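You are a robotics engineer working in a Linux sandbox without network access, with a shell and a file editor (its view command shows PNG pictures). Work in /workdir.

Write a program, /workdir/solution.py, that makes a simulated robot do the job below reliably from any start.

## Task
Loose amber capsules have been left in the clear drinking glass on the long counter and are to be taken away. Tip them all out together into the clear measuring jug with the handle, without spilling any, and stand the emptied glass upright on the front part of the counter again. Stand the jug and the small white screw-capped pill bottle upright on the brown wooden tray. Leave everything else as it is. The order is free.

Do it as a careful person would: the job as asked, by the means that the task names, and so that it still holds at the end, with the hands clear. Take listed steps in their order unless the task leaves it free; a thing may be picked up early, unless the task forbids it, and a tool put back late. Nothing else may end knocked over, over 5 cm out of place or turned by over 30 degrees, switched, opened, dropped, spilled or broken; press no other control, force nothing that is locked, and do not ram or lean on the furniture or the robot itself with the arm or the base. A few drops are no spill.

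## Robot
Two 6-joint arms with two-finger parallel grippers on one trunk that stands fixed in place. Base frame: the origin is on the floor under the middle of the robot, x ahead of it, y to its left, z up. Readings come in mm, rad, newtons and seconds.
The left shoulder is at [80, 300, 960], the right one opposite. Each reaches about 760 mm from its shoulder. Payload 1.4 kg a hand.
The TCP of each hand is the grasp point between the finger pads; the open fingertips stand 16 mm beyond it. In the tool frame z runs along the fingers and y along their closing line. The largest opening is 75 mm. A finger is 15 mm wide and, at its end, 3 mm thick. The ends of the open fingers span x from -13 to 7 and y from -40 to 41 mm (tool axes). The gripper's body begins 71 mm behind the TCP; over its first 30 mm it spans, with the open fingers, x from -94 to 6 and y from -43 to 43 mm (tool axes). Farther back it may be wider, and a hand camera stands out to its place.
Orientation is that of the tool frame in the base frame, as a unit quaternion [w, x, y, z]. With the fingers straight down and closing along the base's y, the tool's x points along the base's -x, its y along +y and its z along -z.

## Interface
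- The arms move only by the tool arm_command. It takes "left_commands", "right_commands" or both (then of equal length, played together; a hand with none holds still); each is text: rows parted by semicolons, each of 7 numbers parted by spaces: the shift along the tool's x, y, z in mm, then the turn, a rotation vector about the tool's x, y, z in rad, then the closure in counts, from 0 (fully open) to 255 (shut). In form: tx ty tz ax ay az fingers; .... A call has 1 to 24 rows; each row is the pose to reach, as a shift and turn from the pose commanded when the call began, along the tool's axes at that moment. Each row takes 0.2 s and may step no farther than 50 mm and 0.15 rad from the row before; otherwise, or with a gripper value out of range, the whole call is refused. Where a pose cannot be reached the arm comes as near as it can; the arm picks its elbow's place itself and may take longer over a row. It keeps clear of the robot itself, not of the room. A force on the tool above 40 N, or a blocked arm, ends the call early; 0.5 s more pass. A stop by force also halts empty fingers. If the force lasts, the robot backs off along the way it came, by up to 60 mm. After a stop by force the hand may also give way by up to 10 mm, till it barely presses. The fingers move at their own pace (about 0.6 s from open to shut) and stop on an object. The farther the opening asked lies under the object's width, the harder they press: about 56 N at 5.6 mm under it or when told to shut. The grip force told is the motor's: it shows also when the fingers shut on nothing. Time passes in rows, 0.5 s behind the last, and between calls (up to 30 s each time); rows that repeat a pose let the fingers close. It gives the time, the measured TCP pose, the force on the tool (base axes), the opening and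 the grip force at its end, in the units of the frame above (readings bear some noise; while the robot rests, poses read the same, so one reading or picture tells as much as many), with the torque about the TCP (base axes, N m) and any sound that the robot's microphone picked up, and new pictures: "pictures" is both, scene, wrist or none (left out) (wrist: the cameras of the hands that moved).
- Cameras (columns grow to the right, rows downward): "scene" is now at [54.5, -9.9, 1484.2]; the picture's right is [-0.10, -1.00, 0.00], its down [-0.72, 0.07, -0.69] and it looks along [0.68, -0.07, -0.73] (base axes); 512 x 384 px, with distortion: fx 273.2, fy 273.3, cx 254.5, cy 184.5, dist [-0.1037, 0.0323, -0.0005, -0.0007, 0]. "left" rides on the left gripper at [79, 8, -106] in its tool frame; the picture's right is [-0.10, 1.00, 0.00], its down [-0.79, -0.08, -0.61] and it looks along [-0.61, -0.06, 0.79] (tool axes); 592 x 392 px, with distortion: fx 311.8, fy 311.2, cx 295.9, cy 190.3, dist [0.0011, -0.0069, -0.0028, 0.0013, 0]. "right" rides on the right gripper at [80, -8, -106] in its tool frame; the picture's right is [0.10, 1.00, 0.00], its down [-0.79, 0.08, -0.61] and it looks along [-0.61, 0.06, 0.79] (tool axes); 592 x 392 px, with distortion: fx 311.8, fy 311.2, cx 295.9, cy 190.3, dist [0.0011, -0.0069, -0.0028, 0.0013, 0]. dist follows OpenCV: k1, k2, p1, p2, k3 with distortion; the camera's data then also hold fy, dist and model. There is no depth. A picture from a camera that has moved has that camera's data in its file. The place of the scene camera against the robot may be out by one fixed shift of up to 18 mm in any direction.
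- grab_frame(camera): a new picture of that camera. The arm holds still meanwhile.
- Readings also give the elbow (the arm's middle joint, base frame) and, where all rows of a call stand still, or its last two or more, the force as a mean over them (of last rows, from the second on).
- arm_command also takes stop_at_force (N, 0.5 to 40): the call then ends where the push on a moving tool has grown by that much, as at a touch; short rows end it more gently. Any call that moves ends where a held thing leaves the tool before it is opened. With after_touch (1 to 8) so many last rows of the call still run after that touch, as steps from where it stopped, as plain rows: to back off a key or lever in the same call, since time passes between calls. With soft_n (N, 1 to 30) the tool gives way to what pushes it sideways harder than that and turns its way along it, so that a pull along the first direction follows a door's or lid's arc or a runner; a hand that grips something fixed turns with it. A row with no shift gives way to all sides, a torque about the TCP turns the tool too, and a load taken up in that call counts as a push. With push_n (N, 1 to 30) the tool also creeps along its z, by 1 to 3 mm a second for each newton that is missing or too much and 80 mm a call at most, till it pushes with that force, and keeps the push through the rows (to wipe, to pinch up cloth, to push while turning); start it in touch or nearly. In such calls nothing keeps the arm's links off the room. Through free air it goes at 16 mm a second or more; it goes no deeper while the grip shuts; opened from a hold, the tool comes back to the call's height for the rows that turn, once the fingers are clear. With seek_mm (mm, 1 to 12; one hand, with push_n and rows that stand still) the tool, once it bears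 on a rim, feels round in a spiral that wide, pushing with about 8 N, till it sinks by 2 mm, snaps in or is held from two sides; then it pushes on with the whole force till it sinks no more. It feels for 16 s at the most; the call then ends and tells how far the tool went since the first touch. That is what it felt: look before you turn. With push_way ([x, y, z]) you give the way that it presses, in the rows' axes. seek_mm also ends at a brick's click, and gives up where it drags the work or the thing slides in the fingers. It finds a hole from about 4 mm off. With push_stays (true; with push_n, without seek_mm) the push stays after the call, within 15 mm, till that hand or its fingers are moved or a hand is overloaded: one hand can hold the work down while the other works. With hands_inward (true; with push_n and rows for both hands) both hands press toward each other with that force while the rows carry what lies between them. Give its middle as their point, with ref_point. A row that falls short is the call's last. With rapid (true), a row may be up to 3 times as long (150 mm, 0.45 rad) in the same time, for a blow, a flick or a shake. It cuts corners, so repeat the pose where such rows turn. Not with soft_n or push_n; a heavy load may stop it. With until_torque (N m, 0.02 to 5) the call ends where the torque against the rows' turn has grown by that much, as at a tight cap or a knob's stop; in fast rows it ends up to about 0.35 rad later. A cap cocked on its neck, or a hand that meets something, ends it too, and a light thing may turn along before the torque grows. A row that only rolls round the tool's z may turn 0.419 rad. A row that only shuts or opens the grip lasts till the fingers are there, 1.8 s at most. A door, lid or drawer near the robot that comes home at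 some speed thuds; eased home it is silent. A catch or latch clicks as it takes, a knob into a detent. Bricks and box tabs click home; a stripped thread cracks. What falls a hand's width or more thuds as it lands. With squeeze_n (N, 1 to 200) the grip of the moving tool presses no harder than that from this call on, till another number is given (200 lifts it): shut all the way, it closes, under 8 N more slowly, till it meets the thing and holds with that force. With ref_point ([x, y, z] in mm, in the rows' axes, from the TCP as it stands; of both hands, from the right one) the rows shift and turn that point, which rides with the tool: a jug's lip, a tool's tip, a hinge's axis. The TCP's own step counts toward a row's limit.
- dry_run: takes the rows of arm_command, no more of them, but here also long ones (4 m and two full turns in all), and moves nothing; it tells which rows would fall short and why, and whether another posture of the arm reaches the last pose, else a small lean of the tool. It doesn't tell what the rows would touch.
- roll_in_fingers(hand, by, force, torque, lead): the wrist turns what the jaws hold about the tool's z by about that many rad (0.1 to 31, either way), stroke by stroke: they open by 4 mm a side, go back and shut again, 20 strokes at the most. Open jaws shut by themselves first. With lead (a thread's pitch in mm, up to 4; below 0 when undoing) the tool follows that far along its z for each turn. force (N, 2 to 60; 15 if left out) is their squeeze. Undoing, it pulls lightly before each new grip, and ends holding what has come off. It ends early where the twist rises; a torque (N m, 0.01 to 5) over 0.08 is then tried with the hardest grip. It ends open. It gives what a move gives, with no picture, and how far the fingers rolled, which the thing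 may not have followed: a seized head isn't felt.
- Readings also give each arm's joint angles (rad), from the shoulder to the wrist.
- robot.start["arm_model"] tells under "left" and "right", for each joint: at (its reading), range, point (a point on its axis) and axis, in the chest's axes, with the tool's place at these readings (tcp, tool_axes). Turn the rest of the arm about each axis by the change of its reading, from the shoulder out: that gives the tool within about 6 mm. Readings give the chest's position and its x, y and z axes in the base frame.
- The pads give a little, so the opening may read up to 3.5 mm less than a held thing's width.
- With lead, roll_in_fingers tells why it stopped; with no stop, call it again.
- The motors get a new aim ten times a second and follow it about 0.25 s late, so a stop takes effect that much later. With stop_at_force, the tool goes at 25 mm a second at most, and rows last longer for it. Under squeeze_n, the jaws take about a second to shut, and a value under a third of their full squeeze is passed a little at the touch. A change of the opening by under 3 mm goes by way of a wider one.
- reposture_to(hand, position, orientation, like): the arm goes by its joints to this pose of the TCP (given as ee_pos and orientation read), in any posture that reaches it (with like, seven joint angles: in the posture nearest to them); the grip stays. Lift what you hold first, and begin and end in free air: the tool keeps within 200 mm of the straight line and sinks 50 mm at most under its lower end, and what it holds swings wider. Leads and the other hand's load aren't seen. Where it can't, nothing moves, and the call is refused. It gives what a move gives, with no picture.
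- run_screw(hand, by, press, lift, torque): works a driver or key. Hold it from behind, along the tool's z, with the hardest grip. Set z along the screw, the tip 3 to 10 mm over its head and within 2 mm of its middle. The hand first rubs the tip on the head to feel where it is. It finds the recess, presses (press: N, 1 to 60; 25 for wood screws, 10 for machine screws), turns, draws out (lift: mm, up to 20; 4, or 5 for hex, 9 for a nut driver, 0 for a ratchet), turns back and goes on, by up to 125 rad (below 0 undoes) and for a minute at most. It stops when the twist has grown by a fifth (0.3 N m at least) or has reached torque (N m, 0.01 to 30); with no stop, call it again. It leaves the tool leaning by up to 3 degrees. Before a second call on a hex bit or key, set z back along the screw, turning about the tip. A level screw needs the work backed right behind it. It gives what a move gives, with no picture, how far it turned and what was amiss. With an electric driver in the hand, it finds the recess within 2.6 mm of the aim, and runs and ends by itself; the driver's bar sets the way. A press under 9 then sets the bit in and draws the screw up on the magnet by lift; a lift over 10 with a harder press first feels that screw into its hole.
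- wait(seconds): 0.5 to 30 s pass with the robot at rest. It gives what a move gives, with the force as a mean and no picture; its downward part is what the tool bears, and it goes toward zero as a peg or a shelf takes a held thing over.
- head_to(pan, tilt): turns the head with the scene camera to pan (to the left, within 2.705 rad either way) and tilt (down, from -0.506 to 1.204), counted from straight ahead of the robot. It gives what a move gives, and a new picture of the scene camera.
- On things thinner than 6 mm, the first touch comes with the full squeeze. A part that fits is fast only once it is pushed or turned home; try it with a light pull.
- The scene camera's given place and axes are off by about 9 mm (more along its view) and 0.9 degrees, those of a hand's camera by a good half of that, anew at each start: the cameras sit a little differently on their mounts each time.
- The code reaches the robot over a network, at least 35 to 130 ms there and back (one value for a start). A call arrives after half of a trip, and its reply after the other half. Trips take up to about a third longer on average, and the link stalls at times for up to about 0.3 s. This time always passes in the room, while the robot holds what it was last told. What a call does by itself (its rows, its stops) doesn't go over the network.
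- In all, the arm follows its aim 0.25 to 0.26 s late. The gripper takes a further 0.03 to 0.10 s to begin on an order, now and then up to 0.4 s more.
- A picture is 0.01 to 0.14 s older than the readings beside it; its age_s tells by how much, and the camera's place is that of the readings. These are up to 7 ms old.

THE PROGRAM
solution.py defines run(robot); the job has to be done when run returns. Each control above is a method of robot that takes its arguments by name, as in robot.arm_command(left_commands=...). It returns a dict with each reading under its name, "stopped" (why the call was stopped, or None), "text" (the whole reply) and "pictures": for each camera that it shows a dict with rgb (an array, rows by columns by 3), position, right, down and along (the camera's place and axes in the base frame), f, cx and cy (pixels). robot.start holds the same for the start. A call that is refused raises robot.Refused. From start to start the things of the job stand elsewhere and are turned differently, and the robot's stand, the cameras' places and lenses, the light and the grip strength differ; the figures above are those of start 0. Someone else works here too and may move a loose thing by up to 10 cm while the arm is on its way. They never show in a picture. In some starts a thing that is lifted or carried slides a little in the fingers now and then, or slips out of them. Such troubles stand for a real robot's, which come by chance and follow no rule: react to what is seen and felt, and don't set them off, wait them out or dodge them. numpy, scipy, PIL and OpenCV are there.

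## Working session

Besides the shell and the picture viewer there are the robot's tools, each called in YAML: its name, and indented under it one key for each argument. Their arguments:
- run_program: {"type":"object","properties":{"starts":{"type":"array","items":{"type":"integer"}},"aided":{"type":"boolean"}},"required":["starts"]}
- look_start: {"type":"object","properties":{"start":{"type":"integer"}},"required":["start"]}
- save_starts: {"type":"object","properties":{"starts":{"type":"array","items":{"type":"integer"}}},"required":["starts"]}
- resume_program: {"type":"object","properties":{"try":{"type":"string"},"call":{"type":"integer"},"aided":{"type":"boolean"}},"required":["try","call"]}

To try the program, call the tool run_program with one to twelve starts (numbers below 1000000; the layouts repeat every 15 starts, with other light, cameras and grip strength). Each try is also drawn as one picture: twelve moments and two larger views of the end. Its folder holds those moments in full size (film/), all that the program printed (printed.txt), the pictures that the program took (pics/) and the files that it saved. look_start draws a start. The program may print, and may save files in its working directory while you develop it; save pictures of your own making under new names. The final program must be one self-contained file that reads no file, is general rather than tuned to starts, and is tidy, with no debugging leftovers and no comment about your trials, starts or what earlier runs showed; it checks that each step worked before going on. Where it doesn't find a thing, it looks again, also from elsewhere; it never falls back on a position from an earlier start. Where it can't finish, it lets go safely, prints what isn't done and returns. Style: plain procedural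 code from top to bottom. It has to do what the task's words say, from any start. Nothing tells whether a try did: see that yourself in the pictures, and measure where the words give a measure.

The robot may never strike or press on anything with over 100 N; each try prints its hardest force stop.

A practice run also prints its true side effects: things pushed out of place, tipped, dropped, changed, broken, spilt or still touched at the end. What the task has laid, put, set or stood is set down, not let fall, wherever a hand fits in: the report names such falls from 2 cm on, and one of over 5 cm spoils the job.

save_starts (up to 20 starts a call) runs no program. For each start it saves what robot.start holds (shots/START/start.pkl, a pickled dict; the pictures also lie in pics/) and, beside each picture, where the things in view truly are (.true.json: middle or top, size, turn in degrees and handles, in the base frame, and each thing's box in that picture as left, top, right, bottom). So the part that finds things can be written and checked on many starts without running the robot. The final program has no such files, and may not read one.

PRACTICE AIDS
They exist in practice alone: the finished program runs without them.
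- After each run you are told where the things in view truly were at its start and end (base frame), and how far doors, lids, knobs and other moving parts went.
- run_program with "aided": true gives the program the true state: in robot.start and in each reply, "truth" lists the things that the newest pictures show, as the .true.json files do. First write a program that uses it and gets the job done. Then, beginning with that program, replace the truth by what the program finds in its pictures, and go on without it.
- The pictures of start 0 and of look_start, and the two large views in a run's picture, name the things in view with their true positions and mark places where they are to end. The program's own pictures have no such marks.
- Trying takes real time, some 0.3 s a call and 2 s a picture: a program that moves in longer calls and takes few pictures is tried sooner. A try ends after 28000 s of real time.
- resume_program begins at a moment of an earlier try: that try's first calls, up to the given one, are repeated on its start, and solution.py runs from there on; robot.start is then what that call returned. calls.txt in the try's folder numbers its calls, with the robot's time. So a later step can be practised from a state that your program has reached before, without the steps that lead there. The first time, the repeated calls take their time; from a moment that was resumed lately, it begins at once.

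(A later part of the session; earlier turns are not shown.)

```bash
cd /workdir/dev; sed -n 1,400p p4.py
```

```text
# ---------------------------------------------------------------- the things, and looking for them

COUNTER_HEIGHT = 860.0
SEARCH_AREA = [340, -520], [740, 600]
SURVEY = np.array([[20, -15, 0, 80, -15, 15], [25, 20, -30, 80, -40, 100], [-5, -25, -15, 70, 20, 100],
                   [-36, 0, 5, 55, 52, 85], [-30, 0, -10, 80, 15, -30], [-6, 25, -20, 45, -55, -90],
                   [15, 10, -18, 72, -35, -47], [-52, 4, -14, 80, 58, 88]]) * DEG
SURVEY_STOPS = [(k, k) for k in range(6)] + [(6, 6), (7, 6), (6, 7)]


def new_hold(merit, pitch, tcp, lean=0.0, roll=0.0):
    """A way to hold a thing: its foot and axes in the tool's axes. The TCP is given as ahead, left and up."""
    R = turn(0, lean * DEG) @ facing(0.0, pitch * DEG, roll * DEG)
    return SimpleNamespace(merit=merit, foot=-np.array(tcp, float) @ R, axes=R.T)


GLASS_HOLDS = [new_hold(0, 31, [-1, 0, 44]), new_hold(-0.3, 36, [-2, 0, 44]), new_hold(-0.8, 43, [-5, 0, 44])]
JUG_HOLDS = [new_hold(merit, pitch, [4, 56 * side, 123], -3.7 * side) for side in (1, -1)
             for merit, pitch in ((-0.6, 28), (-0.2, 37), (0, 46), (0, 56))]
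BOTTLE_HOLDS = [new_hold(merit, pitch, [1, 0, 45]) for merit, pitch in ((-0.5, 31), (-0.2, 38), (0, 46), (-0.2, 56))]
LYING_HOLDS = [new_hold(merit, pitch, [-2, 0, height], roll=roll) for roll in (0, 180)
               for merit, height, pitches in ((0, 44, (-45, -30, -15, 0, 22, 32, 42, 52)), (-1.5, 90, (12, 25, 40)))
               for pitch in pitches]


def new_thing(name, shape, side, least, extra_posts=(), **more):
    """A round thing. Least is the agreement from which it counts as seen.

    Posts are upright cylinders (how far out, radius, height) that cover it."""
    heights = np.linspace(0, side[0][-1], 4)
    hull = [ring(z, r, 14)[:, :3] for z, r in zip(heights, np.interp(heights, *side))]
    hull += [[[out + np.sign(out) * r, 0, z] for z in (50, 100, tall)] for out, r, tall in extra_posts]
    return SimpleNamespace(name=name, shape=shape, least=least, hull=np.vstack(hull), pose=None, hand=None, sure=False,
                           posts=[(0, max(side[1]), side[0][-1]), *extra_posts], misses=0, tries=0, liked=None,
                           lifted=False, width=0.0, **more)


def new_state(start):
    state = SimpleNamespace(reply=start, views=[], poured=False, emptied=False, pours=0, caution=1.0, troubles=0,
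                            chance=np.random.default_rng(0), counter=np.array([400, 0, COUNTER_HEIGHT, 0, 0, 0]))
    state.mounts = {hand: nominal_mount(start, hand) for hand in SIDE}
    state.errors = {hand: np.zeros(12) for hand in SIDE}
    state.widest = {hand: start[hand + "_opening"] for hand in SIDE}
    state.aim, state.goal = ({hand: read_joints(start, hand) for hand in SIDE} for _ in range(2))
    state.way = {hand: np.zeros(6) for hand in SIDE}
    state.closure = {hand: 0 for hand in SIDE}
    state.glass = new_thing("glass", FULL_GLASS, GLASS_SIDE, 0.13, weight=2.6, holds=GLASS_HOLDS,
                            opening=75, widths=(56, 74.5), standoff=[-80, 0, 12])
    state.bottle = new_thing("bottle", BOTTLE, BOTTLE_SIDE, 0.15, weight=1.5, holds=BOTTLE_HOLDS,
                             opening=75, widths=(32, 56), standoff=[-65, 0, 30])
    state.jug = new_thing("jug", JUG, JUG_SIDE, 0.12, [(72, 14, 146), (HANDLE_OUT, 13, 146), (-58, 14, 145)],
                          weight=1.8, holds=JUG_HOLDS, opening=48, widths=(0.6, 12), standoff=[-40, 0, 70])
    state.tray = SimpleNamespace(name="tray", shape=TRAY, least=0.35, hull=TRAY.lines[::4, :3], pose=None, hand=None,
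                                 sure=False, misses=0)
    return state


def standing(state):
    return [thing for thing in (state.tray, state.jug, state.bottle, state.glass) if thing.hand is None]


def pose_points(pose, points):
    return pose[:3] + points @ pose_axes(pose).T


def snap(robot, state, hand):
    return new_view(hand, robot.grab_frame(camera=hand)["pictures"][hand], state.reply)


def photograph(robot, state, hands):
    return [prepare(state, snap(robot, state, hand)) for hand in hands]


def survey(robot, state):
    """Look over the counter from high above with both hands, and calibrate the arms from it."""
    follow(robot, state, {hand: straight(hand, q, shifted(hand, q, 100 * UP)) for hand, q in state.goal.items()})
    for hand in SIDE:
        state.goal[hand] = np.array([0, -15, 5, 80, 0, 0]) * DEG
        take_aim(robot, state, hand, state.goal[hand])
    views = []
    for stops, change in ((SURVEY_STOPS, 0), (SURVEY_STOPS[::-1], np.array([5, -4, -4, -3, -4, -10]) * DEG)):
        for stop in stops:
            goals = {hand: (SURVEY[k] + change) * MIRROR[hand] for hand, k in zip(SIDE, stop)}
            paths = {hand: swing(state.goal[hand], q) for hand, q in goals.items() if np.abs(q - state.goal[hand]).max() > 0.01}
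            follow(robot, state, paths)
            views += [snap(robot, state, hand) for hand in paths if not any(
                view.hand == hand and np.abs(read_joints(view.reply, hand) - goals[hand]).max() < 0.04 for view in views)]
        if calibrate(state, views):
            break
    else:
        raise Trouble("the arms can't be calibrated from the pictures")
    for hand in SIDE:
        state.goal[hand] = state.goal[hand] + state.errors[hand][:6] + bend(hand, state.goal[hand])
    views = [prepare(state, view) for view in views]
    state.lookouts = {view.hand: lookouts(state, view) for view in views[:2]}
    pose = search(TRAY, views, *SEARCH_AREA, COUNTER_HEIGHT)[0]
    state.tray.pose = refine(TRAY, views, pose, resting_steps(TRAY, 3, 4))[0]
    state.counter = search(COUNTER_EDGE, views, [260, 0], [560, 0], state.tray.pose[2])[0]
    state.counter[1:3] = 0, state.tray.pose[2]
    for thing in (state.jug, state.bottle, state.glass):
        thing.pose = search(thing.shape, views, *SEARCH_AREA, state.counter[2])[0]
    state.views = views


def lookouts(state, view):
    """A stock of postures to look from, with the camera's place and axes in each."""
    q = np.random.default_rng(0).uniform([-70, -35, -45, -10, -65, -105], [40, 50, 40, 82, 65, 105], (60000, 6))
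    q = q * DEG * MIRROR[view.hand]
    p, R = forward(view.hand, q)[:2]
    place, axes = mount(state, view.hand)
    keep = (p[:, 2] > COUNTER_HEIGHT + 130) & (p[:, 0] > 230) & (p[:, 2] < COUNTER_HEIGHT + 430)
    clear = cv2.erode(view.edges[0][..., 2], np.ones((21, 21)))
    return SimpleNamespace(q=q[keep], place=(p + R @ place)[keep], axes=(R @ axes)[keep], clear=clear, view=view)


def go_and_watch(robot, state, hand, points, others=None, earlier=(), across=np.zeros(3)):
    """Bring a free hand to where it sees the points well, from another side than the earlier views.

    Others are the postures that the other arm will take meanwhile, the one for the picture first.
    Across is a direction that should lie square to the view."""
    stock, middle = state.lookouts[hand], points.mean(0)
    others = state.goal[OTHER[hand]][None] if others is None else others
    points = points[::1 + len(points) // 16]
    local = (points - stock.place[:, None]) @ stock.axes
    away = stock.place - middle
    merit = 4 * (sample(stock.clear, pixels(stock.view, local)) * (local[..., 2] > 0)).mean(1)
    merit += np.minimum(unit(away)[:, 2], 0.75) * 3.5 - np.abs(length(away) - 310) / 170
    merit -= 0.15 * np.abs(stock.q - state.goal[hand]).max(1) + 4 * (unit(away) @ across) ** 2
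    merit += unit(local.mean(1))[:, 2] + state.chance.normal(0, 0.04 * state.troubles, len(merit))
    for view in earlier:
        merit -= 2 * np.maximum(0, 0.6 - length(unit(away) - unit(view.place - middle)))
    best = np.argsort(-merit)[:500]
    best = best[room_gap(state, *arm_balls(hand, stock.q[best], 75)) > 40]
    best = best[arm_gap(hand, stock.q[best], np.vstack([others, state.goal[OTHER[hand]]])) > ARMS_APART + 30] if len(best) else best
    centres, radii = arm_balls(OTHER[hand], others[0], 75)
    rays, to_balls = points - stock.place[best, None], centres - stock.place[best, None]
    along = np.clip(unit(rays) @ np.swapaxes(to_balls, 1, 2), 0, length(rays)[..., None])
    hidden = ((to_balls ** 2).sum(-1)[:, None] - along ** 2 < radii ** 2).any(-1).mean(-1)
    for k in best[np.argsort(4 * hidden - merit[best])[:4]]:
        path = route(state, hand, stock.q[k])
        if path is not None:
            follow(robot, state, {hand: path})
            return True
    return False


def find_handle(state, views):
    yaw = np.arange(0, 360, 3) * DEG
    poses = np.c_[state.jug.pose[:3] + HANDLE_OUT * turn(2, yaw)[..., 0], 0 * yaw, 0 * yaw, yaw]
    scores = agreement(HANDLE, views, poses, 2.0)[0]
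    best = scores.argmax()
    sure = scores[best] > scores[np.cos(yaw - yaw[best]) < 0.9].max() + 0.04
    if sure:
        state.jug.pose[5] = yaw[best]
    note("handle", yaw[best] / DEG, scores[best], scores[np.cos(yaw - yaw[best]) < 0.9].max())
    return sure


def floor_under(state, point):
    on_tray = (np.abs(in_frame(state.tray.pose, point)[:2]) < TRAY_HALF).all()
    return state.counter[2] + TRAY_FLOOR * on_tray


def is_possible(state, thing, point):
    """Whether a thing could stand there: on the counter, and not in another thing."""
    others = [other for other in things(state) if other.sure and other.hand is None and other.name != thing.name]
    apart = thing is state.tray or all(length(point[:2] - other.pose[:2]) > 50 for other in others)
    return apart and in_frame(state.counter, point)[0] > 5


def is_upright(pose):
    return pose_axes(pose)[2, 2] > 0.9


def update(state, thing, views, around=None, reach=125):
    """Find a thing again, where it was or nearby. Returns how many pictures' worth show it."""
    height = state.counter[2] if thing is state.tray else floor_under(state, thing.pose[:3])
    shape = thing.shape if is_upright(thing.pose) else LYING_BOTTLE
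    start = np.r_[thing.pose[:2], height + shape.lying, thing.pose[3:]]
    fits = [refine(shape, views, start, resting_steps(shape, across, 1.5)) for across in (2.5, 7)]
    pose, score, seen = fits[int(fits[1][1] > 1.08 * fits[0][1])]
    if seen < 0.4 and around is None:
        return 0
    if score < 1.6 * thing.least or not thing.sure:
        around = thing.pose if around is None else around
        for shape in [thing.shape] + [LYING_BOTTLE] * (thing is state.bottle):
            other = search(shape, views, around[:2] - reach, around[:2] + reach, height)
            note("     other", other[0][:3] - pose[:3], other[1], other[2])
            if is_possible(state, thing, other[0][:3]) and other[1] > max(1.2 * score + 0.02, thing.least):
                pose, score, seen = other
    note("  ", thing.name, pose[:3] - thing.pose[:3], score, seen)
    found = score >= 0.7 * thing.least
    if not found and seen < 0.8:
        return 0
    if not found or length(pose[:3] - thing.pose[:3]) > 14:
        thing.sure = False
    if found:
        thing.pose = pose if thing is state.tray else np.r_[pose[:5], thing.pose[5]]
    return seen * found


def notice(state, views, *needed):
    """See in new pictures whether things have moved. The needed ones must be where they were, and are measured anew."""
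    state.views = views
    for thing in standing(state):
        before = thing.pose
        if thing.misses < 2 and not update(state, thing, views) and thing in needed:
            thing.sure = False
        if thing.sure and thing not in needed:
            thing.pose = before
    for thing in needed:
        if not thing.sure:
            raise Trouble(f"the {thing.name} isn't seen where it was")


def look_for(robot, state, thing):
    """Make sure where a thing stands, with more pictures from other sides until it is clear."""
    free, last_known = [hand for hand in SIDE if not held_by(state, hand)], thing.pose
    for attempt in range(8):
        aimed_at = thing.pose
        seen = update(state, thing, state.views, last_known, 125 if attempt < 4 else 300) if state.views else 0
        confirmed = seen > 1.3 and length(thing.pose[:2] - aimed_at[:2]) < 14
        if confirmed and (thing is not state.jug or find_handle(state, state.views) or attempt >= 4):
            note("found", thing.name, thing.pose[:3], thing.pose[5] / DEG)
            thing.sure, thing.misses = True, 0
            return
        if not seen:
            thing.pose = last_known
        points = pose_points(thing.pose, thing.hull * (1 if seen or attempt < 2 else [2, 2, 1]))
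        hand = max(free, key=lambda hand: SIDE[hand] * (thing.pose[1] + 170 * (-1) ** attempt))
        if go_and_watch(robot, state, hand, points, earlier=state.views):
            state.views = state.views[-4:] + photograph(robot, state, [hand])
    thing.pose, thing.misses = last_known, thing.misses + 1
    state.views = []
    raise Trouble(f"the {thing.name} isn't found")


def look_round(robot, state):
    """Look for all things whose places are in doubt, unless they have twice been sought in vain."""
    for thing in standing(state):
        if not thing.sure and thing.misses < 2:
            look_for(robot, state, thing)


# ---------------------------------------------------------------- picking up and setting down

HEADINGS = np.arange(-60, 61, 10) * DEG
LIFT = 45.0


def bearings(hold):
    """The directions ahead, left and up of a held thing, in the tool's axes."""
    up = hold.axes[:, 2]
    ahead = unit(UP - up[2] * up)
    return np.array([ahead, np.cross(up, ahead), up])


def stance_angles(hand, thing, hold, foot, frame):
    """Joint angles with the thing held on its foot, halfway back, stood off, and lifted.

    The frame gives the thing's directions ahead, left and up."""
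    R = frame @ bearings(hold)
    back = apply(frame, thing.standoff)
    shifts = np.stack([0 * back, 0.5 * back, back, 0 * back + LIFT * UP], -2)
    return inverse(hand, (foot - R @ hold.foot)[..., None, :] + shifts, R[..., None, :, :])


def best_stance(state, hand, thing, hold, feet, frames, merits):
    """The best of these places and frames to hold a thing in, of those that are within reach and clear."""
    q = stance_angles(hand, thing, hold, feet, frames)
    room = slack(state, hand, q).min(1)
    fit = np.flatnonzero(room > 3 * DEG)
    if not len(fit):
        return None
    gap = room_gap(state, *arm_balls(hand, q[fit], thing.opening), grasped=thing).min(1)
    if getattr(state, thing.name).hand:
        gap = np.minimum(gap, 2 * load_gap(state, hand, shifted(hand, q[fit, 0], 12 * UP), thing, hold))
    if gap.max() < 5:
        return None
    merit = merits[fit] - np.maximum(0, 2 - room[fit] / (7 * DEG)) - np.maximum(0, 3 - gap / 7) - 100 * (gap < 5)
    k = fit[merit.argmax()]
    return SimpleNamespace(hand=hand, hold=hold, foot=feet[k], frame=frames[k], q=q[k], merit=merit.max())


def heading_to(hand, points):
    return np.arctan2(points[..., 1] - 300 * SIDE[hand], points[..., 0] - 60)


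def heading_of(way):
    return np.arctan2(way[1], way[0])


def on_its_side(heading, roll):
    return turn(2, heading) @ turn(1, np.pi / 2) @ turn(2, roll)


def best_pick(state, hand, thing, hold):
    """The best way to take hold of a thing: from the shoulder's side if it stands, from above if it lies."""
    if is_upright(thing.pose):
        frames = turn(2, heading_to(hand, thing.pose) + HEADINGS)
    else:
        frames = on_its_side(heading_of(pose_axes(thing.pose)[:, 2]), HEADINGS / 2)
    feet = np.tile(thing.pose[:3], (len(HEADINGS), 1))
    return best_stance(state, hand, thing, hold, feet, frames, -np.abs(HEADINGS))


def best_put(state, hand, thing, hold, spots, heading=None):
    """The best way to stand a thing on one of the spots (x, y, z, merit), if need be from the side or leaning a little."""
    scene = imagined(state, thing, hand=hand)
    for cost, offsets, leans in ((0, HEADINGS, [0]), (4, np.arange(-130, 131, 10) * DEG, np.array([-4, 0, 4, 8]) * DEG)):
        k, offset, lean = [a.ravel() for a in np.meshgrid(np.arange(len(spots)), offsets, leans)]
        headings = heading_to(hand, spots[k]) + offset if heading is None else heading + offset / 4
        merits = spots[k, 3] - cost - np.abs(offset) - 12 * np.abs(lean)
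        if plan := best_stance(scene, hand, thing, hold, spots[k, :3], turn(2, headings) @ turn(1, lean), merits):
            return plan
    return None


def best_lay(state, hand, thing, hold):
    """The best way to lay the bottle down with its cap towards the shoulder, from where it can be stood up."""
    spots = counter_spots(state, thing, np.array([state.counter[0], 300 * SIDE[hand]]), 50)
    k, offset, roll = [a.ravel() for a in np.meshgrid(np.arange(len(spots)), np.arange(-120, 121, 15) * DEG, HEADINGS[4:9:2])]
    frames = on_its_side(heading_to(hand, spots[k]) + np.pi + offset, roll)
    feet = spots[k, :3] + LYING_BOTTLE.lying * UP - 50 * frames[..., 2]
    merits = spots[k, 3] / 3 - 15 - 5 * np.abs(offset) - np.abs(roll)
    return best_stance(imagined(state, thing, hand=hand), hand, thing, hold, feet, frames, merits)


def plan_put(state, hand, thing, hold, spots):
    plan = best_put(state, hand, thing, hold, spots)
    return best_lay(state, hand, thing, hold) if plan is None and thing is state.bottle else plan


def imagined(state, thing, **changes):
    """The state as it would be if one thing were different."""
    return SimpleNamespace(**{**vars(state), thing.name: SimpleNamespace(**{**vars(thing), **changes})})


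def hold_at(thing, hand, q):
    p, R = forward(hand, q)[:2]
    return SimpleNamespace(foot=(thing.pose[:3] - p) @ R, axes=R.T @ pose_axes(thing.pose))


def tray_spots(state, thing):
    room = TRAY_HALF[0] - TRAY_WALL - thing.posts[0][1] - 12
    along = np.linspace(-room, room, 11)
    return np.c_[pose_points(state.tray.pose, np.c_[along, 0 * along, 0 * along + TRAY_FLOOR]), 0 * along]


def counter_spots(state, thing, liked, free=25):
    """Spots on the front part of the counter, best near the liked one and away from the other things."""
    x, y = np.meshgrid(np.arange(75, 196, 30), np.arange(-150, 451, 40))
    spots = pose_points(state.counter, np.c_[x.ravel(), y.ravel(), 0 * x.ravel()])
    gap = room_gap(imagined(state, thing, hand="left"), spots[:, None] + 32 * UP, 0.0, floor=False)
    off_tray = (np.abs(in_frame(state.tray.pose, spots)[:, :2]) - TRAY_HALF).max(1)
    merit = -length(spots[:, :2] - liked[:2]) / 120 - np.maximum(0, 130 - gap) / 40
    spots = np.c_[spots, merit][np.minimum(gap, off_tray) > thing.posts[0][1] + free]
    return spots[np.argsort(-spots[:, 3])[:24]]


def pose_in_hand(state, thing, q=None):
    p, R = tool_pose(state, thing.hand) if q is None else forward(thing.hand, q)[:2]
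    return np.r_[p + R @ thing.hold.foot, Rotation.from_matrix(R @ thing.hold.axes).as_euler("XYZ")]


def watch_with_both(robot, state, hand, points, postures, across=np.zeros(3)):
    """Take the working hand to the first of its postures, and the other one to where it sees the points.

    Returns the hands whose pictures are of use."""
    travel(robot, state, hand, postures[0])
    if go_and_watch(robot, state, OTHER[hand], points, postures, across=across):
        return [hand, OTHER[hand]]
    park(robot, state, OTHER[hand])
    return [hand]


def check_grip(state, thing):
    width = state.reply[thing.hand + "_opening"]
    if not thing.widths[0] < width < thing.widths[1]:
        raise Trouble(f"the {thing.name} isn't in the fingers, which are {width} mm apart")


def measure_hold(state, thing, views):
    """See whether a thing has slid or swung in the fingers, and if so how it sits now."""
    check_grip(state, thing)
    p, R = tool_pose(state, thing.hand)
    pose = pose_in_hand(state, thing)
    if not is_upright(pose):
        thing.width = state.reply[thing.hand + "_opening"]
        return
    across = unit(R[:, 1] * [1, 1, 0])
    ahead = np.cross(across, UP)
    swings = [2.5 * DEG * across] + [1.5 * DEG * ahead] * (thing is state.jug)
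    steps = np.array([np.r_[4 * ahead, 0, 0, 0], np.r_[4 * UP, 0, 0, 0]]
                     + [np.r_[np.cross(axis, pose[:3] - p), axis] for axis in swings])
    as_it_was = refine(thing.shape, views, pose, 0.25 * steps, 3)[1]
    farthest = thing.posts[0][2] - in_frame(pose, p)[2] + 10 if has_slid(state, thing) else 15
    fits = [refine(thing.shape, views, pose - [0, 0, slid, 0, 0, 0], steps, 8) for slid in np.arange(0, max(farthest, 15), 10)]
```

```bash
cd /workdir/dev; sed -n 400,800p p4.py
```

```text
    fits = [refine(thing.shape, views, pose - [0, 0, slid, 0, 0, 0], steps, 8) for slid in np.arange(0, max(farthest, 15), 10)]
    found, score, seen = max(fits, key=lambda fit: fit[1] * (1 - length(fit[0][:3] - pose[:3]) / (6 * farthest)))
    thing.width = state.reply[thing.hand + "_opening"]
    note("hold", thing.name, (found[:3] - pose[:3]) @ np.array([ahead, across, UP]).T, found[3:5] / DEG, seen, as_it_was, score)
    if score > max(0.7 * thing.least, 1.2 * as_it_was):
        thing.hold = SimpleNamespace(foot=(found[:3] - p) @ R, axes=R.T @ pose_axes(found))


def align(state, thing, view):
    """Shift the other hand's view so that it shows the held thing where the holding arm has it.

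    Whatever else is then measured in that view is right in relation to the held thing."""
    pose = pose_in_hand(state, thing)
    found, score, seen = refine(thing.shape, [view], pose, np.diag([4.0, 4.0, 1.5, 0.01, 0.01, 0])[:5], 8)
    note("  align", found[:3] - pose[:3], score, seen)
    if score > thing.least:
        view.place = view.place + pose[:3] - found[:3]
    return view


def pick_up(robot, state, thing, plan):
    hand = plan.hand
    note("pick", thing.name, hand, plan.frame[:, 0], plan.q[0] / DEG, plan.merit)
    above = []
    if thing is not state.jug and is_upright(thing.pose):
        above = [shifted(hand, plan.q[2], plan.frame @ [-back, 0, 120]) for back in (0, 40, 80, 120)]
        above = [q for q in above if slack(state, hand, q) > 0.03 and room_gap(state, *arm_balls(hand, q, 75)) > 20][:1]
    postures = np.array(above + list(plan.q[[2, 1, 0, 3]]))
    hands = watch_with_both(robot, state, hand, pose_points(thing.pose, thing.hull), postures)
    if above:
        notice(state, photograph(robot, state, hands[-1:]), thing)
        travel(robot, state, hand, plan.q[2])
    settle(robot, state, hand)
    views = photograph(robot, state, hands)
    notice(state, views, thing)
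    if thing is not state.jug:
        thing.pose = refine(thing.shape, views[:1], thing.pose, np.r_[2 * plan.frame[:, 1], 0, 0, 0][None])[0]
    twist = heading_of(pose_axes(thing.pose)[:, 2]) - heading_of(plan.frame[:, 2])
    frame = plan.frame if is_upright(thing.pose) else turn(2, twist) @ plan.frame
    q = stance_angles(hand, thing, plan.hold, thing.pose[:3], frame)
    note("  final", thing.pose[:3], thing.pose[:3] - plan.foot)
    if slack(state, hand, q).min() <= 0 or room_gap(state, *arm_balls(hand, q, thing.opening), grasped=thing).min() < 0:
        raise Trouble(f"the way to the {thing.name} is no longer clear")
    state.views, thing.sure = [], False
    if thing.opening < 75:
        set_fingers(robot, state, hand, thing.opening)
    for goal in q[1::-1]:
        slide(robot, state, hand, goal)
        settle(robot, state, hand, (3, 1.2, 3))
        note("  miss", (tool_pose(state, hand)[0] - forward(hand, goal)[0]) @ frame)
    thing.hand, thing.lifted = hand, False
    thing.hold = thing.first_hold = hold_at(thing, hand, q[0])
    set_fingers(robot, state, hand, 0)
    thing.width = state.reply[hand + "_opening"]
    note("  width", state.reply[hand + "_opening"], state.reply[hand + "_grasp_force"])
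    check_grip(state, thing)
    thing.lifted = True
    slide(robot, state, hand, q[3], 40.0)
    note("  width", state.reply[hand + "_opening"], "lift miss", (tool_pose(state, hand)[0] - forward(hand, q[3])[0]) @ frame)
    measure_hold(state, thing, photograph(robot, state, hands))


def let_go(robot, state, thing, rise=0.0):
    """Open the fingers and draw the hand back from the thing."""
    hand = thing.hand
    pose = pose_in_hand(state, thing)
    thing.pose = np.r_[pose[:2], floor_under(state, pose[:3]), 0, 0, pose[5]]
    thing.hand, thing.sure, state.views = None, False, []
    set_fingers(robot, state, hand, thing.opening)
    back = forward(hand, state.goal[hand])[1] @ (thing.standoff @ bearings(thing.hold)) + rise * UP
    goals = [shifted(hand, state.goal[hand], share * back) for share in (1, 0.8, 0.6, 0.4, 0)]
    slide(robot, state, hand, next((q for q in goals if slack(state, hand, q) > 0.01), goals[-1]), 60.0)
    if thing.opening < 75:
        set_fingers(robot, state, hand, 75)


def lower(robot, state, thing, most):
    """Lower a thing in small steps until something bears it."""
    hand = thing.hand
    for step in range(int(most / 7) + 1):
        slide(robot, state, hand, shifted(hand, state.goal[hand], -7 * UP), 20.0)
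        check_grip(state, thing)
        lag = tool_pose(state, hand)[0] - forward(hand, state.goal[hand])[0]
        note("    lag", lag, pose_in_hand(state, thing)[2] - state.counter[2], state.reply[hand + "_wrist_force"])
        if lag[2] > 8:
            thing.lifted, state.way[hand] = False, np.zeros(6)
            state.goal[hand] = shifted(hand, state.goal[hand], (lag[2] - 1) * UP)
            command(robot, state, {hand: motor_aims(state, hand, [state.goal[hand]] * 2)})
            return
    raise Trouble(f"the {thing.name} finds nothing to stand on")


def hover(robot, state, thing, plan):
    """Bring a thing over its spot, by what both hands see of the thing and the spot. Returns the new plan."""
    hand, onto_tray = thing.hand, plan.foot[2] > state.counter[2] + TRAY_FLOOR / 2
    rim = pose_points(state.tray.pose, TRAY.lines[::2, :3])
    below = rim[length(rim - plan.foot) < 150] if onto_tray else plan.foot + thing.hull[:14] * 1.6
    points = np.vstack([below, pose_points(pose_in_hand(state, thing, plan.q[3]), thing.hull[::3])])
    across = pose_axes(state.tray.pose)[:, 1] * (onto_tray and thing is state.jug)
    hands = watch_with_both(robot, state, hand, points, plan.q[[3, 0, 1, 2]], across)
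    for attempt in range(3):
        settle(robot, state, hand, (4, 4, 4))
        views = photograph(robot, state, hands)
        measure_hold(state, thing, views)
        views[1:] = [align(state, thing, view) for view in views[1:]]
        notice(state, views, *[state.tray] * int(onto_tray and len(hands) == 2))
        spots = spots_for(state, thing)
        spots = spots[length(spots[:, :3] - plan.foot) < 18]
        plan = best_put(state, hand, thing, thing.hold, spots, heading_of(plan.frame[:, 0]))
        if plan is None:
            raise Trouble(f"the spot for the {thing.name} is no longer free")
        off = pose_in_hand(state, thing)[:3] - plan.foot
        note("  hover", off)
        slide(robot, state, hand, plan.q[3])
        if abs(off @ across) < 4.5:
            break
    return plan


def set_down(robot, state, thing):
    hand = thing.hand
    plan = plan_put(state, hand, thing, thing.hold, spots_for(state, thing))
    if plan is None:
        raise Trouble(f"there is no room within reach for the {thing.name}")
    note("put", thing.name, hand, plan.foot, plan.frame[:, 0], plan.q[0] / DEG, plan.merit)
    if plan.frame[2, 2] > 0.9:
        plan = hover(robot, state, thing, plan)
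    else:
        travel(robot, state, hand, plan.q[3])
    slide(robot, state, hand, shifted(hand, plan.q[0], 33 * UP), 30.0)
    settle(robot, state, hand, (2.5, 2, 2.5))
    lower(robot, state, thing, 70)
    off = pose_in_hand(state, thing)[:3] - plan.foot
    note("  down", plan.foot, off, state.reply[hand + "_wrist_force"])
    if thing is state.jug and plan.foot[2] > state.counter[2] + TRAY_FLOOR / 2 and off[2] > 12:
        thing.lifted = True
        slide(robot, state, hand, plan.q[3], 30.0)
        state.tray.sure, state.views = False, []
        raise Trouble("the jug came down on the tray's rim")
    let_go(robot, state, thing)


# ---------------------------------------------------------------- pouring

TILTS = np.array([0, 20, 40, 55, 70, 82, 94, 106, 118, 128]) * DEG


def pour_postures(state, hand, hold, tilt, caution):
    """Postures with the glass tilted that far and its lip as low over the jug as it can be, and their costs."""
    flowing = tilt > 75 * DEG
    # The capsules must leave over the side of the glass that is turned away from the gripper.
    sides = np.linspace(-1, 1, 19) * (57 - 4 * caution if flowing else 110)
    towards, side = [a.ravel() * DEG for a in np.meshgrid(np.arange(0, 360, 5), sides)]
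    R = turn(2, towards) @ turn(1, tilt) @ turn(2, -side) @ bearings(hold)
    lip = hold.foot + turn(2, side) @ [GLASS_SIDE[1][-1], 0, GLASS_SIDE[0][-1]] @ bearings(hold)
    short = np.interp(tilt, [60 * DEG, 90 * DEG, 125 * DEG], [28, 20, 10])
    p = state.jug.pose[:3] + JUG_SIDE[0][-1] * UP - short * turn(2, towards)[..., 0] - apply(R, lip)
    scene = imagined(state, state.glass, hand=hand)
    waiting, postures, costs = np.arange(len(p)), [], []
    for height in (16, 23, 31, 40, 52) if flowing else 100 * np.cos(tilt) + np.array([20, 38, 60]):
        q = inverse(hand, p[waiting] + height * UP, R[waiting])
        room = slack(state, hand, q) - (2 + 2 * caution) * DEG
        waiting, q, room = waiting[room > 0], q[room > 0], room[room > 0]
        if len(q):
            gap = np.minimum(room_gap(scene, *arm_balls(hand, q, 72)), load_gap(scene, hand, q, state.glass, hold))
            clear = gap > np.interp(tilt, [40 * DEG, 82 * DEG], [28, 10]) + caution
            postures += list(q[clear])
            costs += list(height / 150 * flowing + np.maximum(0, 0.3 - room[clear] / (25 * DEG)))
            waiting = waiting[~clear]
    return np.array(postures).reshape(-1, 6), np.array(costs)


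def plan_pour(state, hand, hold, caution=0.0):
    """One posture for each tilt, chosen so that the arm moves smoothly through them."""
    paths = total = None
    for tilt in TILTS[::-1]:
        q, cost = pour_postures(state, hand, hold, tilt, caution)
        if not len(q):
            return None, np.inf
        if paths is None:
            paths, total = q[:, None], cost
            continue
        steps = cdist(paths[:, 0] * [2, 2, 2, 1, 1, 1], q * [2, 2, 2, 1, 1, 1])
        totals = total[:, None] + 2 * steps ** 2 + 100 * (steps > 0.75)
        paths, total = np.concatenate([q[:, None], paths[totals.argmin(0)]], 1), totals.min(0) + cost
    total += 0.3 * length(q[:, 4:])
    return (paths[total.argmin()], total.min()) if total.min() < 100 else (None, np.inf)


def capsules_in(pose, views):
    """How much of the floor of an upright vessel looks amber in all pictures, and in how many it is seen."""
    points = pose_points(pose, np.vstack([ring(17, r, n)[:, :3] for r, n in ((0, 1), (7, 6), (14, 12), (21, 18))]))
    found = np.array([sample(view.colours, project(view, points)[None])[0] for view in views])
    amber = np.where(found[..., 3] > 0.5, found[..., 0], 1).min(0) * (found[..., 3] > 0.5).any(0)
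    return amber.sum(), found[..., 3].mean(1).sum()


def pour(robot, state):
    """Tip the held glass out into the jug, if it sits well and the arm can do so from where the jug stands."""
    glass, jug, hand = state.glass, state.jug, state.glass.hand
    if length(glass.hold.foot - glass.first_hold.foot) > 22:
        return
    path = plan_pour(state, hand, glass.hold)[0]
    if path is None:
        state.caution += 0.5
        return
    points = np.vstack([pose_points(jug.pose, jug.hull), pose_points(pose_in_hand(state, glass, path[0]), glass.hull[::2])])
    hands = watch_with_both(robot, state, hand, points, path)
    views = photograph(robot, state, hands)
    measure_hold(state, glass, views)
    notice(state, views, jug)
    path = plan_pour(state, hand, glass.hold)[0]
    if path is None or arm_gap(hand, path, state.goal[OTHER[hand]][None]).min() < ARMS_APART:
        raise Trouble("the way for tipping the glass has changed")
    note("pour", jug.pose[:3], path[[0, 4, -1]].ravel() / DEG)
    legs = [swing(a, b) for a, b in zip(path, path[1:])]
    travel(robot, state, hand, path[0])
    follow(robot, state, {hand: np.vstack(legs[:4])}, 130.0)
    try:
        settle(robot, state, hand, (4, 4, 4))
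        if has_slid(state, glass):
            raise Trouble("the glass has slid in the fingers")
        notice(state, photograph(robot, state, hands), jug)
    except Trouble:
        follow(robot, state, {hand: np.vstack([swing(state.goal[hand], path[4]), np.vstack(legs[:4])[::-1]])}, 130.0)
        raise
    follow(robot, state, {hand: np.vstack(legs[4:])}, 60.0)
    note("  tipped", (tool_pose(state, hand)[0] - forward(hand, state.goal[hand])[0]), (true_joints(state, hand) - state.goal[hand]) / DEG)
    robot.wait(seconds=0.5)
    follow(robot, state, {hand: np.vstack(legs)[::-1]}, 170.0)
    state.pours += 1
    left = capsules_in(pose_in_hand(state, glass), photograph(robot, state, hands))
    note("left in glass", left)
    state.emptied = left[0] < 1.5
    if state.emptied or state.pours >= 3:
        state.poured, glass.shape = True, GLASS


# ---------------------------------------------------------------- the job

MOST_TRIES = 8


def is_on_tray(state, thing):
    inside = TRAY_HALF - TRAY_WALL - np.abs(in_frame(state.tray.pose, thing.pose[:3])[:2])
    return is_upright(thing.pose) and inside.min() > thing.shape.flank[0, 1] - 5


def is_in_place(state, thing):
    if thing is state.glass:
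        return state.poured and 45 < in_frame(state.counter, thing.pose[:3])[0] < 235
    return is_on_tray(state, thing)


def is_pour_ahead(state):
    return not state.poured and max(state.glass.misses, state.jug.misses) < 2 and state.glass.tries <= MOST_TRIES


def spots_for(state, thing):
    """Where a thing may go next: on the tray if its time has come, else on the counter."""
    spots = counter_spots(state, thing, thing.liked)
    if thing is state.glass or is_pour_ahead(state):
        return spots
    on_tray = tray_spots(state, thing) + [0, 0, 0, 15]
    if thing is state.jug and not is_on_tray(state, state.bottle):
        for spot in on_tray:
            scene = imagined(state, thing, hand=None, pose=np.r_[spot[:3], 0, 0, 0], posts=[(0, 100, 145)])
            puts = {hand: best_put(scene, hand, state.bottle, state.bottle.holds[1], tray_spots(state, state.bottle))
                    for hand in SIDE}
            spot[3] += max([put.merit - (SIDE[hand] * state.bottle.pose[1] < 0) for hand, put in puts.items() if put], default=-8)
    return np.vstack([on_tray, spots])


def plan_pick(state, thing):
    """The best pick-up after which the thing can be poured from or set down well."""
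    spots, plans = spots_for(state, thing), []
    for hand in SIDE:
        for hold in thing.holds if is_upright(thing.pose) else LYING_HOLDS:
            pick = best_pick(state, hand, thing, hold)
            if pick and thing is state.glass and not state.poured:
                pick.merit += hold.merit - 0.5 * plan_pour(state, hand, hold, state.caution)[1]
                plans += [pick] * int(np.isfinite(pick.merit))
            elif pick and (put := plan_put(state, hand, thing, hold_at(thing, hand, pick.q[0]), spots)):
                pick.merit += hold.merit + put.merit
                plans.append(pick)
    return max(plans, key=lambda plan: plan.merit, default=None)


def make_room(state, thing):
    """Another thing that can be moved so that this one can be dealt with, and how to pick that one up."""
    middle = pose_points(state.counter, np.array([115.0, 0, 0]))
    for other in (state.bottle, state.jug, state.glass):
        sides = sorted((420, 280, 150, 20, -100), key=lambda side: abs(side - other.pose[1]))
        for side in sides if other is not thing and not is_on_tray(state, other) else ():
            other.liked = middle + [0, side, 0]
            spots = counter_spots(state, other, other.liked)
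            if len(spots) and plan_pick(imagined(state, other, pose=np.r_[spots[0, :3], other.pose[3:]]), thing):
                if plan := plan_pick(state, other):
                    return other, plan
    thing.sure = False
    raise Trouble(f"the {thing.name} can't be reached")


def take_stock_of_hand(robot, state):
    """The thing that is in a hand, if any. One that has slid is looked at, and a lost one given up."""
    thing = next((thing for thing in things(state) if thing.hand), None)
    if thing and not thing.widths[0] < state.reply[thing.hand + "_opening"] < thing.widths[1]:
        let_go(robot, state, thing, 30.0 * thing.lifted)
        return None
    if thing:
        thing.lifted = True
    if thing and has_slid(state, thing):
        watched = go_and_watch(robot, state, OTHER[thing.hand], pose_points(pose_in_hand(state, thing), thing.hull))
        measure_hold(state, thing, photograph(robot, state, [thing.hand] + [OTHER[thing.hand]] * watched))
    return thing


def can_be_done(state, thing):
    """Whether all is in sight that it takes to bring a thing to its place."""
    partner = state.tray if thing is not state.glass else thing if state.poured else state.jug
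    return thing.sure and partner.sure and thing.tries <= MOST_TRIES and not is_in_place(state, thing)


def next_step(robot, state):
    """Deal with one thing. Returns False if there is none left to deal with."""
    thing = take_stock_of_hand(robot, state)
    look_round(robot, state)
    if thing is None:
        thing = next((thing for thing in things(state) if can_be_done(state, thing)), None)
        if thing is None:
            return False
        thing.tries += 1
        between_arms = pose_points(state.counter, np.array([105.0, 0, 0]))
        thing.liked = thing.pose[:3] if thing is state.glass else between_arms
        plan = plan_pick(state, thing)
        if plan is None:
            thing, plan = make_room(state, thing)
        pick_up(robot, state, thing, plan)
    for attempt in range(2):
        if thing is state.glass and not state.poured and state.jug.sure:
            pour(robot, state)
    set_down(robot, state, thing)
    return True


def work(robot, state):
    """Deal with one thing after the other, until a fresh look at all of them shows nothing left to do."""
    fresh_look = False
    for step in range(24):
        try:
            if next_step(robot, state):
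                fresh_look = False
            elif fresh_look:
                return
            else:
                fresh_look = True
                for thing in standing(state):
                    thing.sure = False
        except (Trouble, robot.Refused) as trouble:
            print("Trying again:", trouble)
            note("TROUBLE", trouble)
            state.troubles, fresh_look = state.troubles + 1, False


def clear_hands(robot, state):
    """Set down whatever is still held, and draw both arms back."""
    for hand in SIDE:
        try:
            if thing := held_by(state, hand):
                if thing.widths[0] < state.reply[hand + "_opening"] < thing.widths[1]:
                    lower(robot, state, thing, pose_in_hand(state, thing)[2] - state.counter[2] + 40)
                let_go(robot, state, thing)
            park(robot, state, hand)
        except (Trouble, robot.Refused) as trouble:
            print(f"The {hand} arm isn't drawn back:", trouble)


def run(robot):
    state = new_state(robot.start)
    try:
        survey(robot, state)
    except (Trouble, robot.Refused) as trouble:
        print("Nothing is done:", trouble)
        return
    note("counter", state.counter, [state.errors[hand][:6] / DEG for hand in SIDE])
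    keep(state)
    work(robot, state)
    clear_hands(robot, state)
    undone = ["the capsules aren't all tipped into the jug"] * (not state.emptied)
    undone += [f"the {thing.name} isn't seen standing in its place" for thing in things(state)
               if not (thing.sure and is_in_place(state, thing))]
    print("Not done: " + "; ".join(undone) if undone else "All done.")
```

```bash
cd /workdir/runs; ls 012_start122; cat 012_start122/printed.txt; grep -v "^#[0-9]*      *other\|^#[0-9]*    tray\|^#[0-9]*    jug\|^#[0-9]*    glass\|lag\|miss" 012_start122/notes.txt | sed -n '/ROUND 2/,$p' | cut -c1-200 | head -120
```

```text
calls.txt
film
film.png
log.pkl
notes.txt
pics
printed.txt
solution.py
round 0 pushed True 123
  picks 0 upright True True
round 1 pushed True 122
  picks 1 upright True True
round 2 pushed True 105
  picks 8 upright True False
Not done: the bottle isn't seen standing in its place
real 1325 s, cpu 179 s
#99 ROUND 2 104.89
#101    bottle [11.2 20.  28.6] 0.42 1.00
#104    bottle [ 0.  -0.3  0.7] 0.41 2.00
#104 found bottle [589.1 390.5 883.2] 107.36
#104 pick bottle left [ 0.2 -0.  -1. ] [  6.6  46.6 -22.5  37.1  37.3 -61.7] -25.57
#109    bottle [-2.4 -2.   0.7] 0.29 1.62
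#109   final [588.  388.1 884.1] [-1.2 -2.4  0.9]
#112   width 50.70 57.90
#115 put bottle left [524.3 375.9 882.6] [ 0. -0. -1.] [ 14.5  46.3 -24.5  64.3 -44.9  84.4] -25.02
#130   down [524.3 375.9 882.6] [ 0.4 -0.4  3.1] [-0.50 -0.20 -0.30]
#134    bottle [ 10.8 -20.4  26.9] 0.35 0.55
#136    bottle [-5.9 18.2  1.1] 0.38 1.88
#138    bottle [ 0.3 -0.1  0.3] 0.40 2.88
#138 found bottle [530.  373.2 884.8] 117.63
#138 pick bottle left [ 0.1  0.  -1. ] [ 13.8  42.2 -17.6  55.8 -44.4  83.5] -25.20
#143    bottle [-1.5 -0.7 -0.5] 0.25 1.75
#143   final [531.6 373.5 884.6] [ 1.6  0.3 -0.2]
#147   width 50.90 57.80
#150 put bottle left [524.3 375.9 882.6] [ 0. -0. -1.] [ 14.5  46.3 -24.5  64.3 -44.9  84.4] -25.02
#159   down [524.3 375.9 882.6] [0.2 0.  0.4] [-5.40 -2.00 -0.20]
#167 found tray [ 581.7 -244.1  855.7] 88.43
#167    bottle [-1.3  1.5  0.6] 0.00 0.00
#169    bottle [-9.2 -0.5 25.5] 0.36 1.00
#171    bottle [ 2.6 -1.4 -2.3] 0.39 2.00
#171 found bottle [517.9 374.1 879.8] 112.76
#171 pick bottle left [ 0. -0. -1.] [ 14.4  44.4 -20.5  61.7 -44.8  83.8] -25.02
#175    bottle [0.5 2.1 3. ] 0.36 1.62
#175   final [518.5 376.2 882.7] [0.6 2.1 3. ]
#178   width 49.80 57.60
#181 put bottle left [524.3 375.9 882.6] [ 0. -0. -1.] [ 14.5  46.3 -24.5  64.3 -44.9  84.4] -25.02
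#191   down [524.3 375.9 882.6] [-0.2 -0.3 -0.5] [-4.00 -1.90 -1.00]
#195    bottle [-1.6  0.2 26.4] 0.42 0.96
#197    bottle [-0.2  0.3  0.6] 0.43 1.95
#197 found bottle [522.3 376.1 883.6] 112.55
#197 pick bottle left [ 0.1  0.  -1. ] [ 14.4  41.  -15.3  55.8 -44.6  85. ] -25.20
#201    bottle [ 1.   0.9 -0.1] 0.32 1.67
#201   final [523.3 377.1 883.6] [ 1.   0.9 -0. ]
#204   width 50.10 58.40
#207 put bottle left [524.3 375.9 882.6] [ 0. -0. -1.] [ 14.5  46.3 -24.5  64.3 -44.9  84.4] -25.02
#216   down [524.3 375.9 882.6] [ 0.4 -1.6 -0.8] [4.10 1.60 2.00]
#220    bottle [-2.3 -0.7 26.2] 0.40 0.94
#222    bottle [-0.2  1.8  2.6] 0.39 1.94
#222 found bottle [522.3 375.5 885.4] 107.30
#222 pick bottle left [ 0.1  0.  -1. ] [ 14.3  40.6 -14.9  55.2 -44.5  84.1] -25.20
#227    bottle [ 0.7  1.  -1.3] 0.31 1.66
#227   final [523.  376.5 884.1] [ 0.7  1.1 -1.3]
#230   width 50.40 58.20
#233 put bottle left [524.3 375.9 882.6] [ 0. -0. -1.] [ 14.5  46.3 -24.5  64.3 -44.9  84.4] -25.02
#242   down [524.3 375.9 882.6] [ 1.2 -0.7 -0.5] [0.20 0.40 -0.20]
#246    bottle [  2.5 -18.8  27. ] 0.34 0.65
#248    bottle [-5.9 17.4 -0.7] 0.43 1.91
#250    bottle [-0.   0.1  0.1] 0.42 2.90
#250 found bottle [522.1 374.  883. ] 102.52
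#250 pick bottle left [ 0.1  0.  -1. ] [ 14.2  40.8 -14.8  55.3 -44.6  84.7] -25.20
#254    bottle [1.2 0.4 0.7] 0.33 1.68
#254   final [523.3 374.4 883.7] [1.2 0.4 0.7]
#257   width 50.50 57.40
#260 put bottle left [524.3 375.9 882.6] [ 0. -0. -1.] [ 14.5  46.3 -24.5  64.3 -44.9  84.4] -25.02
#269   down [524.3 375.9 882.6] [ 0.9 -0.1  1.8] [-6.40 -2.80 -2.00]
#273    bottle [-9.2 -2.6 26.1] 0.41 1.00
#275    bottle [-0.1  1.   0.7] 0.41 2.00
#275 found bottle [516.  374.3 883.4] 97.98
#275 pick bottle left [ 0. -0. -1.] [ 14.5  44.  -20.7  62.8 -44.9  84.5] -25.17
#279    bottle [ 1.1 -0.7 -3.9] 0.32 1.66
#279   final [517.1 373.6 879.5] [ 1.1 -0.7 -3.9]
#282   width 50.50 58.30
#285 put bottle left [524.3 375.9 882.6] [ 0. -0. -1.] [ 14.5  46.3 -24.5  64.3 -44.9  84.4] -25.02
#295   down [524.3 375.9 882.6] [-1.3 -0.6 -4.8] [-5.20 -3.50 -1.10]
#299    bottle [-2.7  1.  26.2] 0.41 1.00
#301    bottle [-0.   1.   2.2] 0.38 1.99
#301 found bottle [520.4 377.3 885. ] 97.77
#301 pick bottle left [ 0.1  0.  -1. ] [ 14.7  40.7 -15.1  56.2 -44.6  85.5] -25.20
#305    bottle [ 1.5  0.6 -2. ] 0.32 1.69
#305   final [521.9 377.9 882.9] [ 1.5  0.6 -2. ]
#308   width 49.90 58.10
#311 put bottle left [524.3 375.9 882.6] [ 0. -0. -1.] [ 14.5  46.3 -24.5  64.3 -44.9  84.4] -25.02
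#320   down [524.3 375.9 882.6] [ 0.4  0.6 -1.2] [1.00 -0.40 1.30]
```

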